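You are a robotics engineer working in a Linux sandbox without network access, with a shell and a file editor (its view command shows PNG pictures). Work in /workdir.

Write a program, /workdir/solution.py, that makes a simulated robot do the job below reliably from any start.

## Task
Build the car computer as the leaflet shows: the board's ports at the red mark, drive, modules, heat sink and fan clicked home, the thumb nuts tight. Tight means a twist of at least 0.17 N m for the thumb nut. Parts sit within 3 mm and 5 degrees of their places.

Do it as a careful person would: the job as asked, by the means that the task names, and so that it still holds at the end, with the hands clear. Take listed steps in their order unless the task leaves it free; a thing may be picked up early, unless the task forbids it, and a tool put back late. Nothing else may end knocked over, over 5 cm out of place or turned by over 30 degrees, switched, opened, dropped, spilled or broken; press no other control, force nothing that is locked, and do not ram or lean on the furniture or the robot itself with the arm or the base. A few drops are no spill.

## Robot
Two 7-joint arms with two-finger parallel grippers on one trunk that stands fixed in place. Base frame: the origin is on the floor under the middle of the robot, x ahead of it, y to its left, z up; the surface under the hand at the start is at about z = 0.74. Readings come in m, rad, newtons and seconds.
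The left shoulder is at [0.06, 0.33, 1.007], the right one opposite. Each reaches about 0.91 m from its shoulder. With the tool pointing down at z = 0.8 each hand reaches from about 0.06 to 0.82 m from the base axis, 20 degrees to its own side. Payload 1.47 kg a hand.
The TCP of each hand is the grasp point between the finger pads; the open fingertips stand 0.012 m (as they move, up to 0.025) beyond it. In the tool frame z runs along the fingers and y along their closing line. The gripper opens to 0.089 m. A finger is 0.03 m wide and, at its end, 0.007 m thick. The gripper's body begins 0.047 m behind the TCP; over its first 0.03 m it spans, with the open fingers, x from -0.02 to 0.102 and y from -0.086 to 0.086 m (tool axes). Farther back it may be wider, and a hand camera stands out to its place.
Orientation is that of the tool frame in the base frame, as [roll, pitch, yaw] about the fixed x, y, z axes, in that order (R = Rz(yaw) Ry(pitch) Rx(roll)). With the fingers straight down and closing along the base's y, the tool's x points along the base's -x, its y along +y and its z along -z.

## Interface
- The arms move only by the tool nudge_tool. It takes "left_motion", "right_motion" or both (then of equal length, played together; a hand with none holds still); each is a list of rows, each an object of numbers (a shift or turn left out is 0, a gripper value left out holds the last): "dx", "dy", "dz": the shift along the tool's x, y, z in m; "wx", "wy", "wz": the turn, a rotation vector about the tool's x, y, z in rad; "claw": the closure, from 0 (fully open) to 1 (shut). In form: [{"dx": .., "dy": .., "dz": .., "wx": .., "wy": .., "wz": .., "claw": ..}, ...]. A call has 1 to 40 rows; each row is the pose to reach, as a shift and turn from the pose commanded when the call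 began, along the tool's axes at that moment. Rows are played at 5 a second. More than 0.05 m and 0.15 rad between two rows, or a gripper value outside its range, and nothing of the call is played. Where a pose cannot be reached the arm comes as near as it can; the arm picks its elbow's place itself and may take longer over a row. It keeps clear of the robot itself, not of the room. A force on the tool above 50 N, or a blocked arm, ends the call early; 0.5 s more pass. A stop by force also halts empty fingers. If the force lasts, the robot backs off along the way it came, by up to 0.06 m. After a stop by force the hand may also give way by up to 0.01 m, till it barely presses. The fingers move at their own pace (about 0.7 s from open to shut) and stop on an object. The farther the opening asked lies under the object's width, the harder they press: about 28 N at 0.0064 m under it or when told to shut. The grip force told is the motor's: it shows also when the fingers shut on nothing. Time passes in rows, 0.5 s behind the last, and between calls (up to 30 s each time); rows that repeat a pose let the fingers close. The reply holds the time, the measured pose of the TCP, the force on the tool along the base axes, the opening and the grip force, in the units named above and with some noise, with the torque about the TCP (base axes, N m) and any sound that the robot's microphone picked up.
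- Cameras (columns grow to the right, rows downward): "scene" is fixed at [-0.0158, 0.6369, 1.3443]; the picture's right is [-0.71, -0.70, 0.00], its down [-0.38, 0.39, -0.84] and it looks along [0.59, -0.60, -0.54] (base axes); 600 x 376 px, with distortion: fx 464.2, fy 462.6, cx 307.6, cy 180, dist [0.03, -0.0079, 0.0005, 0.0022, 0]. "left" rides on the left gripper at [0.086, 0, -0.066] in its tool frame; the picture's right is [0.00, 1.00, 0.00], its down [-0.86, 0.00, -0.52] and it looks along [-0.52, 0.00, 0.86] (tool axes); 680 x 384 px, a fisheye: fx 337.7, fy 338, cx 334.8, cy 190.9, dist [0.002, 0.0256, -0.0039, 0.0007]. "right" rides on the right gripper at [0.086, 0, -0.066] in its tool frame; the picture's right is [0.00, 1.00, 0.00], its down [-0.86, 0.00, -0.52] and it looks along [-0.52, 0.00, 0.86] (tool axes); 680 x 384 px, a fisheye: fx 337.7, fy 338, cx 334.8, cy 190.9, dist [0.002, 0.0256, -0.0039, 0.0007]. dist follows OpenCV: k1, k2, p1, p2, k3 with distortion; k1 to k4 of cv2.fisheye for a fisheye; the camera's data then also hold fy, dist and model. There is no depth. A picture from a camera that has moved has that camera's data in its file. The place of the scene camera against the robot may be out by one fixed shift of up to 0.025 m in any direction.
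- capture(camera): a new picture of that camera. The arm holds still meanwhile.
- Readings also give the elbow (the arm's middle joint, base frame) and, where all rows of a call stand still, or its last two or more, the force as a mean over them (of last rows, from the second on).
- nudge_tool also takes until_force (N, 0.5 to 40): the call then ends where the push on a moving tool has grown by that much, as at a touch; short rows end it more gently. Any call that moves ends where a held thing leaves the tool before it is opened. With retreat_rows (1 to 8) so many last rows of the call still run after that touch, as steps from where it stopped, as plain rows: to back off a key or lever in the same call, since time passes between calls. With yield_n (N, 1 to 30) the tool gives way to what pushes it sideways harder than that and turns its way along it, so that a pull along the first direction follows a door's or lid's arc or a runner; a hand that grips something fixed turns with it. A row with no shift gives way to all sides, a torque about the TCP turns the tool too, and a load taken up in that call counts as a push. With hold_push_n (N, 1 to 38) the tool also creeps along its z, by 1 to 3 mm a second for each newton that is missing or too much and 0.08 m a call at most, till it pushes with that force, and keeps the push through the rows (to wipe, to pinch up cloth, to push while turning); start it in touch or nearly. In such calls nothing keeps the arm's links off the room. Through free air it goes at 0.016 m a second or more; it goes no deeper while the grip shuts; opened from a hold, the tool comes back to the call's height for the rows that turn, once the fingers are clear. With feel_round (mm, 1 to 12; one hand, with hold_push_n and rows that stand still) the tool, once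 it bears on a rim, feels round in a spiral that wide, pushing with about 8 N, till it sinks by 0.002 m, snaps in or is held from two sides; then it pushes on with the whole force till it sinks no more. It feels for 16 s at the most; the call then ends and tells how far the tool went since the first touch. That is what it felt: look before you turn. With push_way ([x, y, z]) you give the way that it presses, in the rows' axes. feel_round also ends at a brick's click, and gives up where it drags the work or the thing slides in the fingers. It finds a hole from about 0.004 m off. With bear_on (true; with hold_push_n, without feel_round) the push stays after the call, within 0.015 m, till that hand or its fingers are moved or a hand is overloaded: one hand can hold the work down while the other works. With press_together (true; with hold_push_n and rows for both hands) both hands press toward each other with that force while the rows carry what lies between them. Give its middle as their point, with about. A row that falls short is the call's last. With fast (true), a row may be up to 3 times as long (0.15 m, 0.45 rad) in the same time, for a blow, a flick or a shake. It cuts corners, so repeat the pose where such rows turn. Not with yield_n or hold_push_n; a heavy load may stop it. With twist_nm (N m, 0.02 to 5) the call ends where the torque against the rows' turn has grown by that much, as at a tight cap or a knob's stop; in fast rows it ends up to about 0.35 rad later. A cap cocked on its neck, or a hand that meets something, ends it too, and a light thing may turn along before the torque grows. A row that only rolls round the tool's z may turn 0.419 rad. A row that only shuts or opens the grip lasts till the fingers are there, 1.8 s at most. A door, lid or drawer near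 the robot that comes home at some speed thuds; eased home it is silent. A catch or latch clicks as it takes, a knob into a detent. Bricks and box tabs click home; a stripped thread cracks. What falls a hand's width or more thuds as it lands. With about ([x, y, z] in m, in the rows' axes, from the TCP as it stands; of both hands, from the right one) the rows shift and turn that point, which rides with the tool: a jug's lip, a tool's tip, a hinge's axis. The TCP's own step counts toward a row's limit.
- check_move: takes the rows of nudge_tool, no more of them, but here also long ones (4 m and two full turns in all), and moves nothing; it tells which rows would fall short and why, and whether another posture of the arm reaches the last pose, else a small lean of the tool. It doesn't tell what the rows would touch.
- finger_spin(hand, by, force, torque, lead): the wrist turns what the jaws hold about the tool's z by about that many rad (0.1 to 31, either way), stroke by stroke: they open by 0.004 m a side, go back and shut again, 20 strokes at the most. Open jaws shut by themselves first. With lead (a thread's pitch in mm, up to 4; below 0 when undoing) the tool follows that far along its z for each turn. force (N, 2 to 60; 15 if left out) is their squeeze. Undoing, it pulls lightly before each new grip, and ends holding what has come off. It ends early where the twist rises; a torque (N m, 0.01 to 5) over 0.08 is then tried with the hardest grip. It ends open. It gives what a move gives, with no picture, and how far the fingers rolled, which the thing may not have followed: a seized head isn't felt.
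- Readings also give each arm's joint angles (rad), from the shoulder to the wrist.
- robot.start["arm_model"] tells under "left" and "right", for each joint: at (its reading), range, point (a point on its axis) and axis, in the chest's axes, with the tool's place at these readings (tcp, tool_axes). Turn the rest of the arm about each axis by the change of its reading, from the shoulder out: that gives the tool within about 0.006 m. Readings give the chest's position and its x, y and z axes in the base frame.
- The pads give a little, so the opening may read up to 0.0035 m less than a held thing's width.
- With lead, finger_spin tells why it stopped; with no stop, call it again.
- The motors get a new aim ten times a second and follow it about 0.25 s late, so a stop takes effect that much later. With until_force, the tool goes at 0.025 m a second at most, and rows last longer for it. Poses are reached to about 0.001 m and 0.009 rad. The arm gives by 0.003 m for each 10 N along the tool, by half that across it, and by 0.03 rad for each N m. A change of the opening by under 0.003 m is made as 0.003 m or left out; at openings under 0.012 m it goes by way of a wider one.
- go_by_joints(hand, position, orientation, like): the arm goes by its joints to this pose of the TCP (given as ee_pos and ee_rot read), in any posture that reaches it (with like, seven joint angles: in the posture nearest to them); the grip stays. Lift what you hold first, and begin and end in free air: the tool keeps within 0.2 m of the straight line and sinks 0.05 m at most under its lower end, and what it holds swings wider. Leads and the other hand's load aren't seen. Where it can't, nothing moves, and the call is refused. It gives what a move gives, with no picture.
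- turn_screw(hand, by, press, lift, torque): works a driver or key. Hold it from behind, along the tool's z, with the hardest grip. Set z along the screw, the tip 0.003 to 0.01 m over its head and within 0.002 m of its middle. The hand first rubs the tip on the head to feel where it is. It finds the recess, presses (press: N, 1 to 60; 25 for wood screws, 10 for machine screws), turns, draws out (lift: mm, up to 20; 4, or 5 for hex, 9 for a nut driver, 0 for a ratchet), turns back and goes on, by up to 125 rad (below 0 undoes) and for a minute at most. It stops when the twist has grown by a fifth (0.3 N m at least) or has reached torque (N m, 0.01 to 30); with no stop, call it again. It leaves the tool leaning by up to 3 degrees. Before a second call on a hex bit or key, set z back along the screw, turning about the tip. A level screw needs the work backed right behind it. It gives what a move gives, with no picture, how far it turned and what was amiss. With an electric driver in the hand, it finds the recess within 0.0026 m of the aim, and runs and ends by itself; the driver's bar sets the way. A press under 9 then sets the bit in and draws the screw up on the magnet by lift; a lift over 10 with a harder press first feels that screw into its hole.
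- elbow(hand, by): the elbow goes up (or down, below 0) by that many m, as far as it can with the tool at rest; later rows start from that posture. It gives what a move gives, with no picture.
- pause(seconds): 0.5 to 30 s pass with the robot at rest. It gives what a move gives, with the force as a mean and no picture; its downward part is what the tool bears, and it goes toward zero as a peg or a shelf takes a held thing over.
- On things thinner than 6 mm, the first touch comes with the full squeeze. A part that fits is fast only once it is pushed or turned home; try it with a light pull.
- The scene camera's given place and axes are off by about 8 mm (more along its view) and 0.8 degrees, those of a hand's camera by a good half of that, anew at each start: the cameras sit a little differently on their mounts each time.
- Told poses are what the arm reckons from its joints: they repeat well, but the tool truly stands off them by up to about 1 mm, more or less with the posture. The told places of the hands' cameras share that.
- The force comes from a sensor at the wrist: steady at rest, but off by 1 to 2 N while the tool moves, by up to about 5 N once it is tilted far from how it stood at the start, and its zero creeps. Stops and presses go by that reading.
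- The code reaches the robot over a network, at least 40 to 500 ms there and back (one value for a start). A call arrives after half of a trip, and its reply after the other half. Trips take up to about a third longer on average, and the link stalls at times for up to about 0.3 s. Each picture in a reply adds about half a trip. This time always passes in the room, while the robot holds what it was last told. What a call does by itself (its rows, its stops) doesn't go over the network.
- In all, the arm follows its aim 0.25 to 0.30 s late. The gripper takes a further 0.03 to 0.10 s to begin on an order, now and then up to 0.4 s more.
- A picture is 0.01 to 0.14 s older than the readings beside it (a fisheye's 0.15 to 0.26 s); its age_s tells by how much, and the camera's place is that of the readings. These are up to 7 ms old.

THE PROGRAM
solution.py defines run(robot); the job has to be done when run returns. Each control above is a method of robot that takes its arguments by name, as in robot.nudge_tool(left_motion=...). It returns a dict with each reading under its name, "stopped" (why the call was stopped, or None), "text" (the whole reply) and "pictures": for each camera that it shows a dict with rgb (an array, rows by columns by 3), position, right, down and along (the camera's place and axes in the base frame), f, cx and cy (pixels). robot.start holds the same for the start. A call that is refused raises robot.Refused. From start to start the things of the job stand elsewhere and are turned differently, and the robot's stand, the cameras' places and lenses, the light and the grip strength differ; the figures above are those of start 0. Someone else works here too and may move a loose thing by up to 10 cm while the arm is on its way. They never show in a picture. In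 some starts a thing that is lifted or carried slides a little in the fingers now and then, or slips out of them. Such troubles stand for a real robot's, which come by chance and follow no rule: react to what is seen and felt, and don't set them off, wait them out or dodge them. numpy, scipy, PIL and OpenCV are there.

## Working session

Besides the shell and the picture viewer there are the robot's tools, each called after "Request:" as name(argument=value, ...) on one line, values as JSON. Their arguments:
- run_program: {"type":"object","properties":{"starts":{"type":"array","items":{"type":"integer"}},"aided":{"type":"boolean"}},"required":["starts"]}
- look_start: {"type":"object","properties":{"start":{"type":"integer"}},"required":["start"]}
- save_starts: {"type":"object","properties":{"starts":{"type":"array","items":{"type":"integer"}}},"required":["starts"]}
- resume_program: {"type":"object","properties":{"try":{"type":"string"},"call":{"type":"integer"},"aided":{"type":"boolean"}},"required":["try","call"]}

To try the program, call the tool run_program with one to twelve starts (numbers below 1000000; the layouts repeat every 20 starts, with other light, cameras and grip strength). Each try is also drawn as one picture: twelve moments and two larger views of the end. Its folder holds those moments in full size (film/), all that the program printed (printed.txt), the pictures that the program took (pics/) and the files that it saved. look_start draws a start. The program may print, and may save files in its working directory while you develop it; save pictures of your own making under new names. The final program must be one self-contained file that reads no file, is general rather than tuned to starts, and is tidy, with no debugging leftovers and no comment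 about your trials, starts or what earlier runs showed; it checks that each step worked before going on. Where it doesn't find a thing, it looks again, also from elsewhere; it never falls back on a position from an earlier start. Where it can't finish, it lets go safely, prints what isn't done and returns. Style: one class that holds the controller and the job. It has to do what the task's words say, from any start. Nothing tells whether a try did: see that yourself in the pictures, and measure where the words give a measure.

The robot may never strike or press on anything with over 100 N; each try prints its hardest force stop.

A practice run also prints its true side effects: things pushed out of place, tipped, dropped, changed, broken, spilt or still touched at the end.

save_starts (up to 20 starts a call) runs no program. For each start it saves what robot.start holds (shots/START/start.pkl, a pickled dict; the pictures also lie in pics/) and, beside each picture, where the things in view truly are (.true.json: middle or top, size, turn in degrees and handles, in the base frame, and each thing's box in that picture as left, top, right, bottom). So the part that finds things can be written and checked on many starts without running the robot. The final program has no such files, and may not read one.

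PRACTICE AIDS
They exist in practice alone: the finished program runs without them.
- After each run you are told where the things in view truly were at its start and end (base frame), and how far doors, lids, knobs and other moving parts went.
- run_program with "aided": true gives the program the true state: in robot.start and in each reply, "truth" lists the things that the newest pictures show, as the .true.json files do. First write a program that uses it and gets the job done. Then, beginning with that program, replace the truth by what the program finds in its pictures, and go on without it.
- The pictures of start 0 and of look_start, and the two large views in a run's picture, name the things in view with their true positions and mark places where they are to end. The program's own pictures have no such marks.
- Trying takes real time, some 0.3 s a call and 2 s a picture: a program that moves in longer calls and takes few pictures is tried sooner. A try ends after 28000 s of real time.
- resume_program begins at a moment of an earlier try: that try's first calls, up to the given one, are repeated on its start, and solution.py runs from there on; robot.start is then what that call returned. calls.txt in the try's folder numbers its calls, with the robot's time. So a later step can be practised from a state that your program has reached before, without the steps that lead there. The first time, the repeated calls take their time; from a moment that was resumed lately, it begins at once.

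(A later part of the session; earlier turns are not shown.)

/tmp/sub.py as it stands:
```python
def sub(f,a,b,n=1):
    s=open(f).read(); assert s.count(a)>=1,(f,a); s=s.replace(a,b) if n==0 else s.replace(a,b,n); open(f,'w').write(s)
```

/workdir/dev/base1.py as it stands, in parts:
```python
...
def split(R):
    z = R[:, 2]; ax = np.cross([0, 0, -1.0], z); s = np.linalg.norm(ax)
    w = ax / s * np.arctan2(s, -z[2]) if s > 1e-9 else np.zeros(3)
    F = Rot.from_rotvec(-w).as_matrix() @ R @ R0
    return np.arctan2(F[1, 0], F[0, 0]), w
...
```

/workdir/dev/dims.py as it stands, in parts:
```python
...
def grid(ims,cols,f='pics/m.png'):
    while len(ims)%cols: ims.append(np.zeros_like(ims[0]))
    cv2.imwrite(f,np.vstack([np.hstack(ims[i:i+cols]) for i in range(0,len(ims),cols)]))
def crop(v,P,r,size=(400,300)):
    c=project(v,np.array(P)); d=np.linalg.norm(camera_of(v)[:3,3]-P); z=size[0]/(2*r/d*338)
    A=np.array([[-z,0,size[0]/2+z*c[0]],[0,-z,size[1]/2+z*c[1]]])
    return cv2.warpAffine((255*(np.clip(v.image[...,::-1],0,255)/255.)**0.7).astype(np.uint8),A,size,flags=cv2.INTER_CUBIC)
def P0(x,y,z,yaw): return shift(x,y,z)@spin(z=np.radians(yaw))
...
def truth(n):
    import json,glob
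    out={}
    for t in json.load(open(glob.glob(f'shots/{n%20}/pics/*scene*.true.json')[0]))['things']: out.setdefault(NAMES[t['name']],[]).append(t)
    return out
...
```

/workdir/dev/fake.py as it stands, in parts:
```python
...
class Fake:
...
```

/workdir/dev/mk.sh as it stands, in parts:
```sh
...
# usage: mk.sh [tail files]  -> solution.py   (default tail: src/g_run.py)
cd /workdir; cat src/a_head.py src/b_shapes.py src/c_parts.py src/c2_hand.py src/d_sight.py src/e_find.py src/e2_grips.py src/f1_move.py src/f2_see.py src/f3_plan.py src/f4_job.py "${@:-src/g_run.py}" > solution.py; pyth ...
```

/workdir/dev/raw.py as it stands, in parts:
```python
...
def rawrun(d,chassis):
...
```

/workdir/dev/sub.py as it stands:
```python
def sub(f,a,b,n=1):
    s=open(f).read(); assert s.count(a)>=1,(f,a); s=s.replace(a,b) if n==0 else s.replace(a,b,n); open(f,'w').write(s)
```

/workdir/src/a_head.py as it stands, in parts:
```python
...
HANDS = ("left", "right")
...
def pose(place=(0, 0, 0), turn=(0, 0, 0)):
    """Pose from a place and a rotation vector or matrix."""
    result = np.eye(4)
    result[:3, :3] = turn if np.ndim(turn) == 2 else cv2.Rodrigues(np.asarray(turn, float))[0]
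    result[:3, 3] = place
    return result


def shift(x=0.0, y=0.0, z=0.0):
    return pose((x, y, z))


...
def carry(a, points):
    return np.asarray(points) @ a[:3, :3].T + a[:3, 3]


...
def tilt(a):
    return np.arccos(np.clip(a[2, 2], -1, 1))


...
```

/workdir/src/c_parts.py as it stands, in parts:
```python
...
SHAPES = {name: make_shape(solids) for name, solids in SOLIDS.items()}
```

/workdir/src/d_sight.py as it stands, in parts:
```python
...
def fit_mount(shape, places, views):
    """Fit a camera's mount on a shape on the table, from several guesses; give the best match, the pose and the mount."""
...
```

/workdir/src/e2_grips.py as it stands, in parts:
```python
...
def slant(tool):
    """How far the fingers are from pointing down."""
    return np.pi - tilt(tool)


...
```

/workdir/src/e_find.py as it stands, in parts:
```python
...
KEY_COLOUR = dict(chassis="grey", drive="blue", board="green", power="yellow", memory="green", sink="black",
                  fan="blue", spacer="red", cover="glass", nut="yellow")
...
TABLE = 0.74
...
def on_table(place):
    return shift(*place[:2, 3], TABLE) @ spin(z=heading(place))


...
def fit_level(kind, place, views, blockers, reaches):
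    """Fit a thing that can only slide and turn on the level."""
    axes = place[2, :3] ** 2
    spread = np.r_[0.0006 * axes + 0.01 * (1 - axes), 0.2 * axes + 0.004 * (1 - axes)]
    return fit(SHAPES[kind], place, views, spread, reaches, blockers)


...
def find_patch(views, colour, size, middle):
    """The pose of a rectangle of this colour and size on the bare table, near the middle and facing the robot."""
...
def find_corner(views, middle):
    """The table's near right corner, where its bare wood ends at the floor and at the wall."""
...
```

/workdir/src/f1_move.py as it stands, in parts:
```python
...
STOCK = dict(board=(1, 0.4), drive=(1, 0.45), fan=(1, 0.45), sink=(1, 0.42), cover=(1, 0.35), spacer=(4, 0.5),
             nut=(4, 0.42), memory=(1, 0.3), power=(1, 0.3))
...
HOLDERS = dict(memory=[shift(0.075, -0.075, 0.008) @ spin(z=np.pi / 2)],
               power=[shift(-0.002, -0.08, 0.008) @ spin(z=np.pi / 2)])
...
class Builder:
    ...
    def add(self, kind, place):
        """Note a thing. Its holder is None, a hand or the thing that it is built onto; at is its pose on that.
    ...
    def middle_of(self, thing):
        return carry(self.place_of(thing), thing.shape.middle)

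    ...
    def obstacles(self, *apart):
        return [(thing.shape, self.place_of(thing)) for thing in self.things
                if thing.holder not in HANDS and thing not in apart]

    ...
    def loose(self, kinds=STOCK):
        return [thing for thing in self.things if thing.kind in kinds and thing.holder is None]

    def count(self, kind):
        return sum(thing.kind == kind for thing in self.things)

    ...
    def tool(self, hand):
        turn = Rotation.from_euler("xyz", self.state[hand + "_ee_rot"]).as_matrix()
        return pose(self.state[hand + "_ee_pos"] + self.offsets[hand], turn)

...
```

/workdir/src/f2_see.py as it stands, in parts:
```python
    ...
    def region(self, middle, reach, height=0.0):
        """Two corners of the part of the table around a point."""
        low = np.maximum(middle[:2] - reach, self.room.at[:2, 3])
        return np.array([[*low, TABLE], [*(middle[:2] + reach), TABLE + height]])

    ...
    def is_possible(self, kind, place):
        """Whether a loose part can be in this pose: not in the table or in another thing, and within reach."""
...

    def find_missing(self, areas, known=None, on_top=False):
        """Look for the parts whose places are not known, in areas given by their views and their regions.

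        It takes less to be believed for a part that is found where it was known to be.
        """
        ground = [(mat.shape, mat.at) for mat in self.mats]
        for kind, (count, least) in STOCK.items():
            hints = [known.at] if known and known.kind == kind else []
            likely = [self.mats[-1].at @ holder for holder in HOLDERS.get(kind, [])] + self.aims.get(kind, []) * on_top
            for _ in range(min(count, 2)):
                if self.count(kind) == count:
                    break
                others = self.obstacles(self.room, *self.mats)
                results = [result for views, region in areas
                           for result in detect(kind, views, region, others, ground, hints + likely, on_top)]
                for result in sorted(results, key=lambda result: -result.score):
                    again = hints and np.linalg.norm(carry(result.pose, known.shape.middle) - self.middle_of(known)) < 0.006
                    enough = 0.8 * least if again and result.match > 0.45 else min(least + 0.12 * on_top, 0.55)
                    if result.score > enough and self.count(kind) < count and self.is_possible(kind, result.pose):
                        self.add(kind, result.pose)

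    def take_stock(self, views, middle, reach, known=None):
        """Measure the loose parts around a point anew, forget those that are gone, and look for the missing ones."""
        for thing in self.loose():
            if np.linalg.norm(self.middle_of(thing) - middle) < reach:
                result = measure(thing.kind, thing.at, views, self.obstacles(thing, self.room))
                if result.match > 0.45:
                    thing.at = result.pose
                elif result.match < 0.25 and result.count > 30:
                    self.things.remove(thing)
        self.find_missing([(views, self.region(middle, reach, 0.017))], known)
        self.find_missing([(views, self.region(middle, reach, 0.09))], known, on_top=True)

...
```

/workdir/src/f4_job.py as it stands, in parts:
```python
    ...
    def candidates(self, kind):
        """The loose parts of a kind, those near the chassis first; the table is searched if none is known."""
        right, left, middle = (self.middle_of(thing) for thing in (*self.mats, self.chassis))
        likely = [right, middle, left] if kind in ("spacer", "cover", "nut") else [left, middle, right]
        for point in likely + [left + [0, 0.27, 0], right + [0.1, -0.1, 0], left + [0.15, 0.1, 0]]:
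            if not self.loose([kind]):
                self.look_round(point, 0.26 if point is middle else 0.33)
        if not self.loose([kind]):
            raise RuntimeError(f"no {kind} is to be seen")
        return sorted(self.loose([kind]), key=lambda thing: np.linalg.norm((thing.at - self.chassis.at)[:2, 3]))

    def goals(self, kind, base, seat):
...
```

```bash
cd /workdir && cat >> dev/raw.py <<'EOF'
def first_search(get,eyes,chassis,cls=None,verbose=True):
    exec(open('dev/fake.py').read(),globals())
    s=(cls or Builder)(Fake(0)); s.eyes=eyes; s.chassis.at=chassis
    close=[get(i) for i in (2,3,4,5,9,10,11,12)]; wide=dict(right=[get(i) for i in (6,7,8)],left=[get(i) for i in (13,14,15)])
    for hand in HANDS[::-1]:
        beside=chassis[:3,3]+[0,0.26*s.arms[hand].side,0]; kind=hand+'_mat'
        place=find_patch(wide[hand],"brown",2*SHAPES[kind].half[:2],beside)
        s.mats.append(s.add(kind,fit_level(kind,place,wide[hand],[],(8,6,4,3,2,2)).pose))
    middle,views=(s.mats[0].at+s.mats[1].at)[:3,3]/2,wide['left']+wide['right']
    s.room.at=shift(*find_corner(views,middle),TABLE)
    s.find_missing([(wide[hand],s.region(mat.at[:3,3],0.26,0.017)) for hand,mat in zip(HANDS[::-1],s.mats)])
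    s.find_missing([(close+views,s.region(middle,0.25,0.017))])
    return s
EOF
cat > dev/p143b.py <<'EOF'
exec(open('dev/raw.py').read())
C=P0(.65,.0437,.74,9)
V,get,eyes=rawrun('runs/028_start143',C)
_d=detect
def detect(kind,*a):
    R=_d(kind,*a)
    if kind in('nut','power'): print(kind,['%.2f/%.2f %s t%.0f'%(r.score,r.match,(carry(r.pose,SHAPES[kind].middle)*1e3).round().astype(int),np.degrees(tilt(r.pose))) for k,r in enumerate(R) if all(np.linalg.norm(r.pose[:3,3]-o.pose[:3,3])>0.025 for o in R[:k])][:6])
    return R
s=first_search(get,eyes,C)
for t in s.loose(): print(t.kind,(s.middle_of(t)*1e3).round(),np.degrees(tilt(t.at)).round())
EOF
python3 dev/p143b.py
```

```text
calib right 0.86 [649.99  43.53 739.07] [-1.3  -2.68 -0.66  2.35  6.14 -6.85]
calib left 0.88 [649.61  43.7  740.39] [ -0.89   0.56  -7.4  -10.22   4.09  -4.2 ]
nut ['0.84/0.92 [ 541 -261  756] t0', '0.82/0.89 [ 449 -300  748] t0', '0.79/0.87 [ 523 -157  756] t0']
nut ['0.39/0.49 [601 313 757] t73']
nut ['0.76/0.88 [521 -91 756] t0']
nut ['0.39/0.49 [601 313 757] t73']
power ['0.10/0.43 [835 -90 766] t14', '0.07/0.32 [823 -14 745] t90', '0.00/0.00 [634 264 765] t0']
power ['0.74/0.90 [608 309 754] t90', '0.24/0.35 [594 322 758] t34', '0.00/0.42 [639 265 759] t11']
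board [732. 380. 767.] 18.0
drive [555. 455. 753.] 0.0
fan [562. 247. 754.] 0.0
sink [554. 327. 757.] 4.0
cover [ 709. -134.  765.] 6.0
spacer [ 570. -197.  769.] 0.0
spacer [ 580. -157.  769.] 0.0
spacer [ 580. -105.  769.] 0.0
spacer [ 472. -189.  761.] 0.0
nut [ 541. -261.  756.] 0.0
nut [ 449. -300.  748.] 0.0
nut [ 523. -157.  756.] 0.0
nut [521. -91. 756.] 0.0
memory [711. 276. 763.] 0.0
power [608. 309. 754.] 90.0
```

```bash
cd /workdir && cat > dev/p150.py <<'EOF'
exec(open('dev/raw.py').read())
V,get,eyes=rawrun('runs/028_start150',P0(.482,.091,.74,-169))
caps=[l.split() for l in open('runs/028_start150/calls.txt') if 'capture' in l]
for i,(w,c) in enumerate(zip(V,caps)):
    if 780<float(c[1])<1760: print(i,c[0],c[1],w.hand[0],(w.tool[:3,3]*1e3).round().astype(int),'s%.0f'%np.degrees(slant(w.tool)),end=' | ' if i%3!=2 else '\n')
EOF
python3 dev/p150.py
```

```text
calib right 0.86 [481.11  92.13 739.09] [-0.15  1.07 -1.56  0.76  5.27 -8.23]
calib left 0.88 [481.95  92.37 740.27] [ -0.17  -2.24   0.87 -11.06   0.5   -5.91]
71 506 784.1 r [ 444 -107  836] s0
72 518 799.2 r [436  36 883] s0 | 73 521 802.3 r [435  37 875] s0 | 74 531 815.3 r [435  36 859] s0
75 536 820.8 r [ 637 -137  899] s6 | 76 539 826.0 r [573 -57 899] s6 | 77 545 838.3 r [606 -90 829] s7
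78 554 850.1 r [481  92 869] s0 | 79 557 852.6 r [481  92 863] s0 | 80 564 860.4 r [482  93 888] s0
81 569 867.2 r [ 428 -156  833] s6 | 82 574 875.5 r [ 417 -142  834] s6 | 83 581 889.1 r [ 423 -149  822] s0
84 595 907.2 r [527 147 869] s0 | 85 598 909.6 r [527 148 863] s0 | 86 611 1076.4 r [528 148 893] s1
87 617 1085.3 r [ 350 -272  825] s6 | 88 622 1093.9 r [ 339 -259  826] s6 | 89 629 1107.7 r [ 345 -266  814] s0
90 640 1125.4 r [545  58 868] s0 | 91 643 1127.8 r [545  57 861] s0 | 92 656 1291.4 r [546  57 888] s1
93 661 1299.5 r [378 -87 828] s6 | 94 666 1308.2 r [380 -68 829] s6 | 95 673 1332.5 r [345 -82 812] s24
96 688 1353.0 r [ 358 -106  969] s14 | 97 691 1356.7 r [ 400 -100  969] s14 | 98 694 1361.5 r [377 -56 969] s14
99 699 1380.5 r [ 392 -212  829] s6 | 100 704 1389.1 r [ 377 -202  830] s6 | 101 711 1416.1 r [ 364 -211  816] s9
102 724 1434.5 r [ 523 -107  810] s34 | 103 734 1447.8 r [ 528 -112  833] s6 | 104 739 1456.2 r [ 511 -105  833] s6
105 749 1477.6 l [ 520 -108  823] s0 | 106 760 1492.7 l [419 126 870] s0 | 107 763 1495.0 l [419 127 863] s0
108 772 1660.3 l [418 127 893] s1 | 109 776 1668.4 r [ 535 -195  969] s14 | 110 779 1672.6 r [ 544 -154  969] s14
111 782 1677.0 r [ 495 -159  970] s14 | 112 788 1695.0 l [480 100 904] s14 | 113 791 1698.8 l [491  95 903] s15
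114 794 1703.8 l [480  85 903] s14 | 115 797 1719.5 l [525 378 970] s14 | 116 800 1723.6 l [552 346 970] s14
117 803 1728.1 l [507 328 970] s14 | 118 806 1738.7 l [525 649 970] s14 | 119 809 1742.9 l [553 616 970] s14
120 812 1747.2 l [507 598 971] s14 | 121 818 1759.2 r [ 603 -293  970] s14 | 
```

```bash
cd /workdir && sed -n 670,688p runs/028_start150/calls.txt | tr '\n' ';'; cat > dev/p150.py <<'EOF'
exec(open('dev/raw.py').read())
V,get,eyes=rawrun('runs/028_start150',P0(.482,.091,.74,-169))
ims=[crop(get(i),[.38,-.077,.751],0.09,(400,300)) for i in (93,94,95)]+[crop(get(i),[.38,-.03,.74],0.2,(400,300)) for i in (96,97,98)]
grid(ims,3)
EOF
python3 dev/p150.py
```

```text
670 1330.1 s nudge_tool;671 1331.5 s nudge_tool;672 1332.4 s nudge_tool;673 1332.5 s capture;674 1333.5 s nudge_tool;675 1334.4 s nudge_tool;676 1335.2 s nudge_tool;677 1336.1 s nudge_tool;678 1337.0 s nudge_tool;679 1339.6 s nudge_tool;680 1340.8 s nudge_tool;681 1342.7 s nudge_tool;682 1344.0 s nudge_tool;683 1345.4 s go_by_joints;684 1347.2 s nudge_tool;685 1348.7 s nudge_tool;686 1352.0 s go_by_joints;687 1352.9 s nudge_tool;688 1353.0 s capture;calib right 0.86 [481.11  92.13 739.09] [-0.15  1.07 -1.56  0.76  5.27 -8.23]
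calib left 0.88 [481.95  92.37 740.27] [ -0.17  -2.24   0.87 -11.06   0.5   -5.91]
```

View /workdir/pics/m.png

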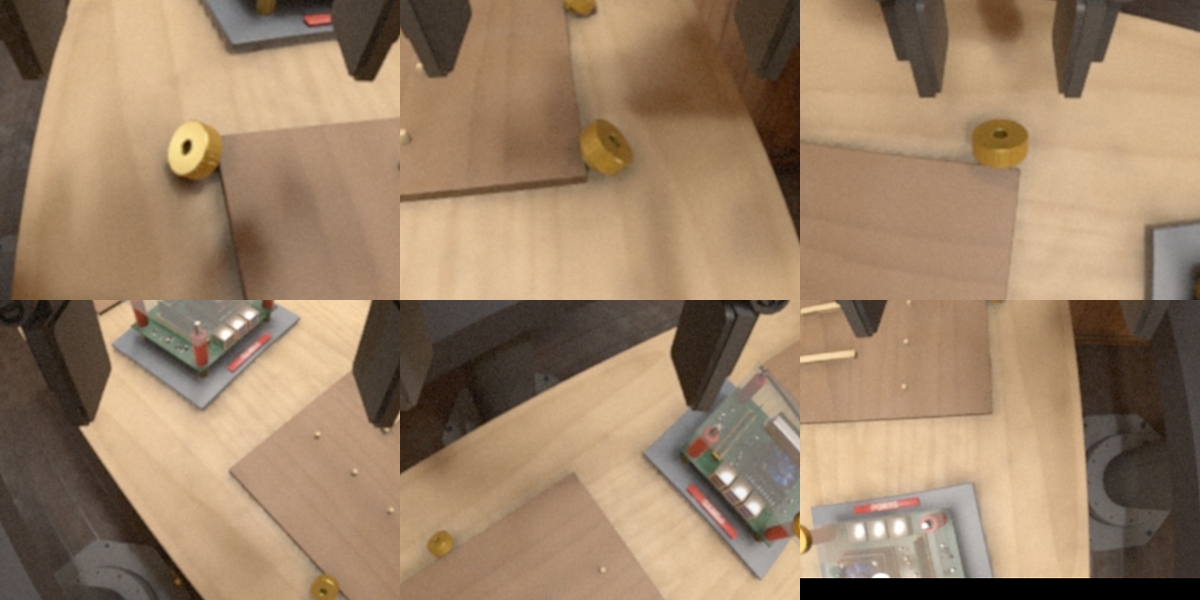

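```bash
cd /workdir && python3 - <<'EOF'
exec(open('dev/sub.py').read())
s=open('src/f2_see.py').read()
a=s.index('    def find_missing('); b=s.index('    def take_stock(')
new='''    def search(self, kind, areas, known, on_top, caution):
        """Note the parts of a kind whose scores pass by more than the caution; tell by how much the best other one passes.

        It takes less to be believed for a part that is found where it was known to be.
        """
        (count, least), ground, doubt = STOCK[kind], [(mat.shape, mat.at) for mat in self.mats], 0
        hints = [known.at] if known and known.kind == kind else []
        likely = [self.mats[-1].at @ holder for holder in HOLDERS.get(kind, [])] + self.aims.get(kind, []) * on_top
        for _ in range(min(count, 2)):
            if self.count(kind) == count:
                break
            others = self.obstacles(self.room, *self.mats)
            results = [result for views, region in areas
                       for result in detect(kind, views, region, others, ground, hints + likely, on_top)]
            for result in sorted(results, key=lambda result: -result.score):
                again = hints and np.linalg.norm(carry(result.pose, known.shape.middle) - self.middle_of(known)) < 0.006
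                margin = result.score - (0.8 * least if again and result.match > 0.45 else min(least + 0.12 * on_top, 0.55))
                if margin > 0 and self.count(kind) < count and self.is_possible(kind, result.pose):
                    if margin > caution:
                        self.add(kind, result.pose)
                    else:
                        doubt = max(doubt, margin)
        return doubt

    def find_missing(self, areas, known=None, on_top=False):
        """Look for the parts whose places are not known, in areas given by their views and their regions.

        Clear finds go first, so that one part is not taken for another that looks a little like it.
        """
        doubts = {kind: self.search(kind, areas, known, on_top, 0.15) for kind in STOCK}
        for kind in sorted(filter(doubts.get, doubts), key=doubts.get, reverse=True):
            self.search(kind, areas, known, on_top, 0)

'''
open('src/f2_see.py','w').write(s[:a]+new+s[b:])
EOF
cat > dev/fs.py <<'EOF'
exec(open('dev/raw.py').read())
import io,contextlib
class B(Builder):
    def search(s,kind,areas,known,on_top,caution):
        n=s.count(kind); d=super().search(kind,areas,known,on_top,caution)
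        if d and s.count(kind)<STOCK[kind][0]: s.notes.append('%s?%.2f'%(kind,d))
        if not caution and s.count(kind)>n: s.notes.append('+'+kind)
        return d
for d in sys.argv[1:]:
    n=int(d.split('start')[1]); T=truth(n); c=T['chassis'][0]; C=P0(*c['centre'][:2],.74,c['yaw']); B.notes=[]
    with contextlib.redirect_stdout(io.StringIO()): V,get,eyes=rawrun(d,C)
    m,p,_=fit_mount(SHAPES['chassis'],[C],[get(i) for i in range(2,6)]); t0=time.time()
    s=first_search(get,eyes,on_table(p),B); out=[]
    for t in s.loose():
        e=min(np.linalg.norm(s.middle_of(t)-x['centre']) for x in T[t.kind])
        if e>0.007: out.append('FALSE %s %.0f %s'%(t.kind,e*1e3,(s.middle_of(t)*1e3).round()))
    out+=['MISS %s'%k for k in STOCK if s.count(k)<STOCK[k][0]]
    print(d,'%.0fs'%(time.time()-t0),B.notes,out,flush=True)
EOF
export OMP_NUM_THREADS=1; (python3 dev/fs.py runs/028_start* > /tmp/fa.txt 2>&1 &  python3 dev/fs.py runs/026_start* > /tmp/fb.txt 2>&1; wait); cat /tmp/fa.txt /tmp/fb.txt
```

```text
Still running in the background as job /tmp/bash_jobs.1000/58d044032579 (pid 12575).
```

```bash
cat /tmp/bash_jobs.1000/58d044032579/stdout /tmp/bash_jobs.1000/58d044032579/stderr
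```

```text
runs/028_start141 55s [] []
runs/028_start143 83s ['cover?0.09', '+cover'] []
runs/028_start144 64s ['memory?0.14', 'power?0.11', '+memory', '+power'] []
runs/028_start146 56s [] []
runs/028_start148 70s [] []
runs/028_start150 65s ['memory?0.15', 'power?0.13', '+memory', '+power'] []
runs/028_start153 66s ['power?0.10', '+power'] []
runs/028_start154 98s [] []
runs/028_start155 72s [] []
runs/028_start156 55s ['power?0.13', '+power'] []
runs/028_start157 65s ['sink?0.13', '+sink'] []
runs/028_start159 59s [] []
runs/026_start120 59s [] []
runs/026_start122 59s ['memory?0.14', '+memory'] []
runs/026_start123 66s [] []
runs/026_start125 64s ['power?0.04', '+power'] []
runs/026_start126 84s [] []
runs/026_start127 47s [] []
runs/026_start129 51s ['power?0.14', '+power'] []
runs/026_start131 77s ['nut?0.09', '+nut'] []
runs/026_start132 66s ['memory?0.08', 'power?0.09', '+power', '+memory'] []
runs/026_start133 65s [] []
runs/026_start134 65s [] []
runs/026_start138 67s [] []
```

```bash
cd /workdir && python3 - <<'EOF'
exec(open('dev/sub.py').read())
sub('src/f4_job.py','''        if not self.loose([kind]):
            raise RuntimeError(f"no {kind} is to be seen")
''','''        if not self.loose([kind]):
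            # It may have been taken for another part of its colour, so those are looked for anew as well.
            for thing in self.loose([other for other in STOCK if KEY_COLOUR[other] == KEY_COLOUR[kind]]):
                self.things.remove(thing)
            raise RuntimeError(f"no {kind} is to be seen")
''')
EOF
sed -i 's/^s=first_search/STOCK["nut"]=(4,0.35); s=first_search/' dev/p143b.py; export OMP_NUM_THREADS=1; (python3 dev/p143b.py > /tmp/c.txt 2>&1 & python3 dev/smoke.py 23 > /tmp/a.txt 2>&1; wait); cat /tmp/c.txt | cut -c1-160; tail -3 /tmp/a.txt; grep -c "TROUBLE\|CRASH" /tmp/a.txt; awk 'length>125{print FILENAME":"FNR": "length}' src/*.py
```

```text
calib right 0.86 [649.99  43.53 739.07] [-1.3  -2.68 -0.66  2.35  6.14 -6.85]
calib left 0.88 [649.61  43.7  740.39] [ -0.89   0.56  -7.4  -10.22   4.09  -4.2 ]
nut ['0.84/0.92 [ 541 -261  756] t0', '0.82/0.89 [ 449 -300  748] t0', '0.79/0.87 [ 523 -157  756] t0']
nut ['0.39/0.49 [601 313 757] t73']
nut ['0.76/0.88 [521 -91 756] t0']
nut ['0.39/0.49 [601 313 757] t73']
power ['0.10/0.44 [835 -90 766] t14', '0.07/0.31 [823 -14 745] t90', '0.06/0.29 [823 -38 756] t0', '0.00/0.00 [634 264 765] t0']
power ['0.74/0.90 [608 309 754] t90', '0.24/0.35 [594 322 758] t34', '0.00/0.42 [639 265 759] t11']
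board [732. 380. 767.] 18.0
drive [555. 455. 753.] 0.0
fan [562. 247. 754.] 0.0
sink [554. 327. 757.] 4.0
spacer [ 570. -197.  769.] 0.0
spacer [ 580. -157.  769.] 0.0
spacer [ 580. -105.  769.] 0.0
spacer [ 472. -189.  761.] 0.0
nut [ 541. -261.  756.] 0.0
nut [ 449. -300.  748.] 0.0
nut [ 523. -157.  756.] 0.0
nut [521. -91. 756.] 0.0
memory [711. 276. 763.] 0.0
power [608. 309. 754.] 90.0
cover [ 709. -134.  765.] 6.0
[ 534]   last 0.80/100 [0. 0. 0. 0. 0. 0.]  w 48.0
[ 537] SLIDE cover True [0. 0. 0.]
The computer is built.
0
```

```bash
cd /workdir && cat dev/mk.sh && ls old runs 2>/dev/null | tail -30
```

```text
#!/bin/bash
# usage: mk.sh [tail files]  -> solution.py   (default tail: src/g_run.py)
cd /workdir; cat src/a_head.py src/b_shapes.py src/c_parts.py src/c2_hand.py src/d_sight.py src/e_find.py src/e2_grips.py src/f1_move.py src/f2_see.py src/f3_plan.py src/f4_job.py "${@:-src/g_run.py}" > solution.py; python3 -m py_compile solution.py
025_start109
025_start110
025_start114
025_start116
025_start117
026_start120
026_start122
026_start123
026_start125
026_start126
026_start127
026_start129
026_start131
026_start132
026_start133
026_start134
026_start138
027_start134
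028_start141
028_start143
028_start144
028_start146
028_start148
028_start150
028_start153
028_start154
028_start155
028_start156
028_start157
028_start159
```

```bash
cd /workdir && dev/mk.sh && cp solution.py old/final_run029.py && wc solution.py && diff old/final_run028.py solution.py
```

```text
 1807 12501 99284 solution.py
1281,1282c1281,1282
<     def find_missing(self, areas, known=None, on_top=False):
<         """Look for the parts whose places are not known, in areas given by their views and their regions.
---
>     def search(self, kind, areas, known, on_top, caution):
>         """Note the parts of a kind whose scores pass by more than the caution; tell by how much the best other one passes.
1286,1299c1286,1299
<         ground = [(mat.shape, mat.at) for mat in self.mats]
<         for kind, (count, least) in STOCK.items():
<             hints = [known.at] if known and known.kind == kind else []
<             likely = [self.mats[-1].at @ holder for holder in HOLDERS.get(kind, [])] + self.aims.get(kind, []) * on_top
<             for _ in range(min(count, 2)):
<                 if self.count(kind) == count:
<                     break
<                 others = self.obstacles(self.room, *self.mats)
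<                 results = [result for views, region in areas
<                            for result in detect(kind, views, region, others, ground, hints + likely, on_top)]
<                 for result in sorted(results, key=lambda result: -result.score):
<                     again = hints and np.linalg.norm(carry(result.pose, known.shape.middle) - self.middle_of(known)) < 0.006
<                     enough = 0.8 * least if again and result.match > 0.45 else min(least + 0.12 * on_top, 0.55)
<                     if result.score > enough and self.count(kind) < count and self.is_possible(kind, result.pose):
---
>         (count, least), ground, doubt = STOCK[kind], [(mat.shape, mat.at) for mat in self.mats], 0
>         hints = [known.at] if known and known.kind == kind else []
>         likely = [self.mats[-1].at @ holder for holder in HOLDERS.get(kind, [])] + self.aims.get(kind, []) * on_top
>         for _ in range(min(count, 2)):
>             if self.count(kind) == count:
>                 break
>             others = self.obstacles(self.room, *self.mats)
>             results = [result for views, region in areas
>                        for result in detect(kind, views, region, others, ground, hints + likely, on_top)]
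>             for result in sorted(results, key=lambda result: -result.score):
>                 again = hints and np.linalg.norm(carry(result.pose, known.shape.middle) - self.middle_of(known)) < 0.006
>                 margin = result.score - (0.8 * least if again and result.match > 0.45 else min(least + 0.12 * on_top, 0.55))
>                 if margin > 0 and self.count(kind) < count and self.is_possible(kind, result.pose):
>                     if margin > caution:
1300a1301,1312
>                     else:
>                         doubt = max(doubt, margin)
>         return doubt
> 
>     def find_missing(self, areas, known=None, on_top=False):
>         """Look for the parts whose places are not known, in areas given by their views and their regions.
> 
>         Clear finds go first, so that one part is not taken for another that looks a little like it.
>         """
>         doubts = {kind: self.search(kind, areas, known, on_top, 0.15) for kind in STOCK}
>         for kind in sorted(filter(doubts.get, doubts), key=doubts.get, reverse=True):
>             self.search(kind, areas, known, on_top, 0)
1657a1670,1672
>             # It may have been taken for another part of its colour, so those are looked for anew as well.
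>             for thing in self.loose([other for other in STOCK if KEY_COLOUR[other] == KEY_COLOUR[kind]]):
>                 self.things.remove(thing)
```

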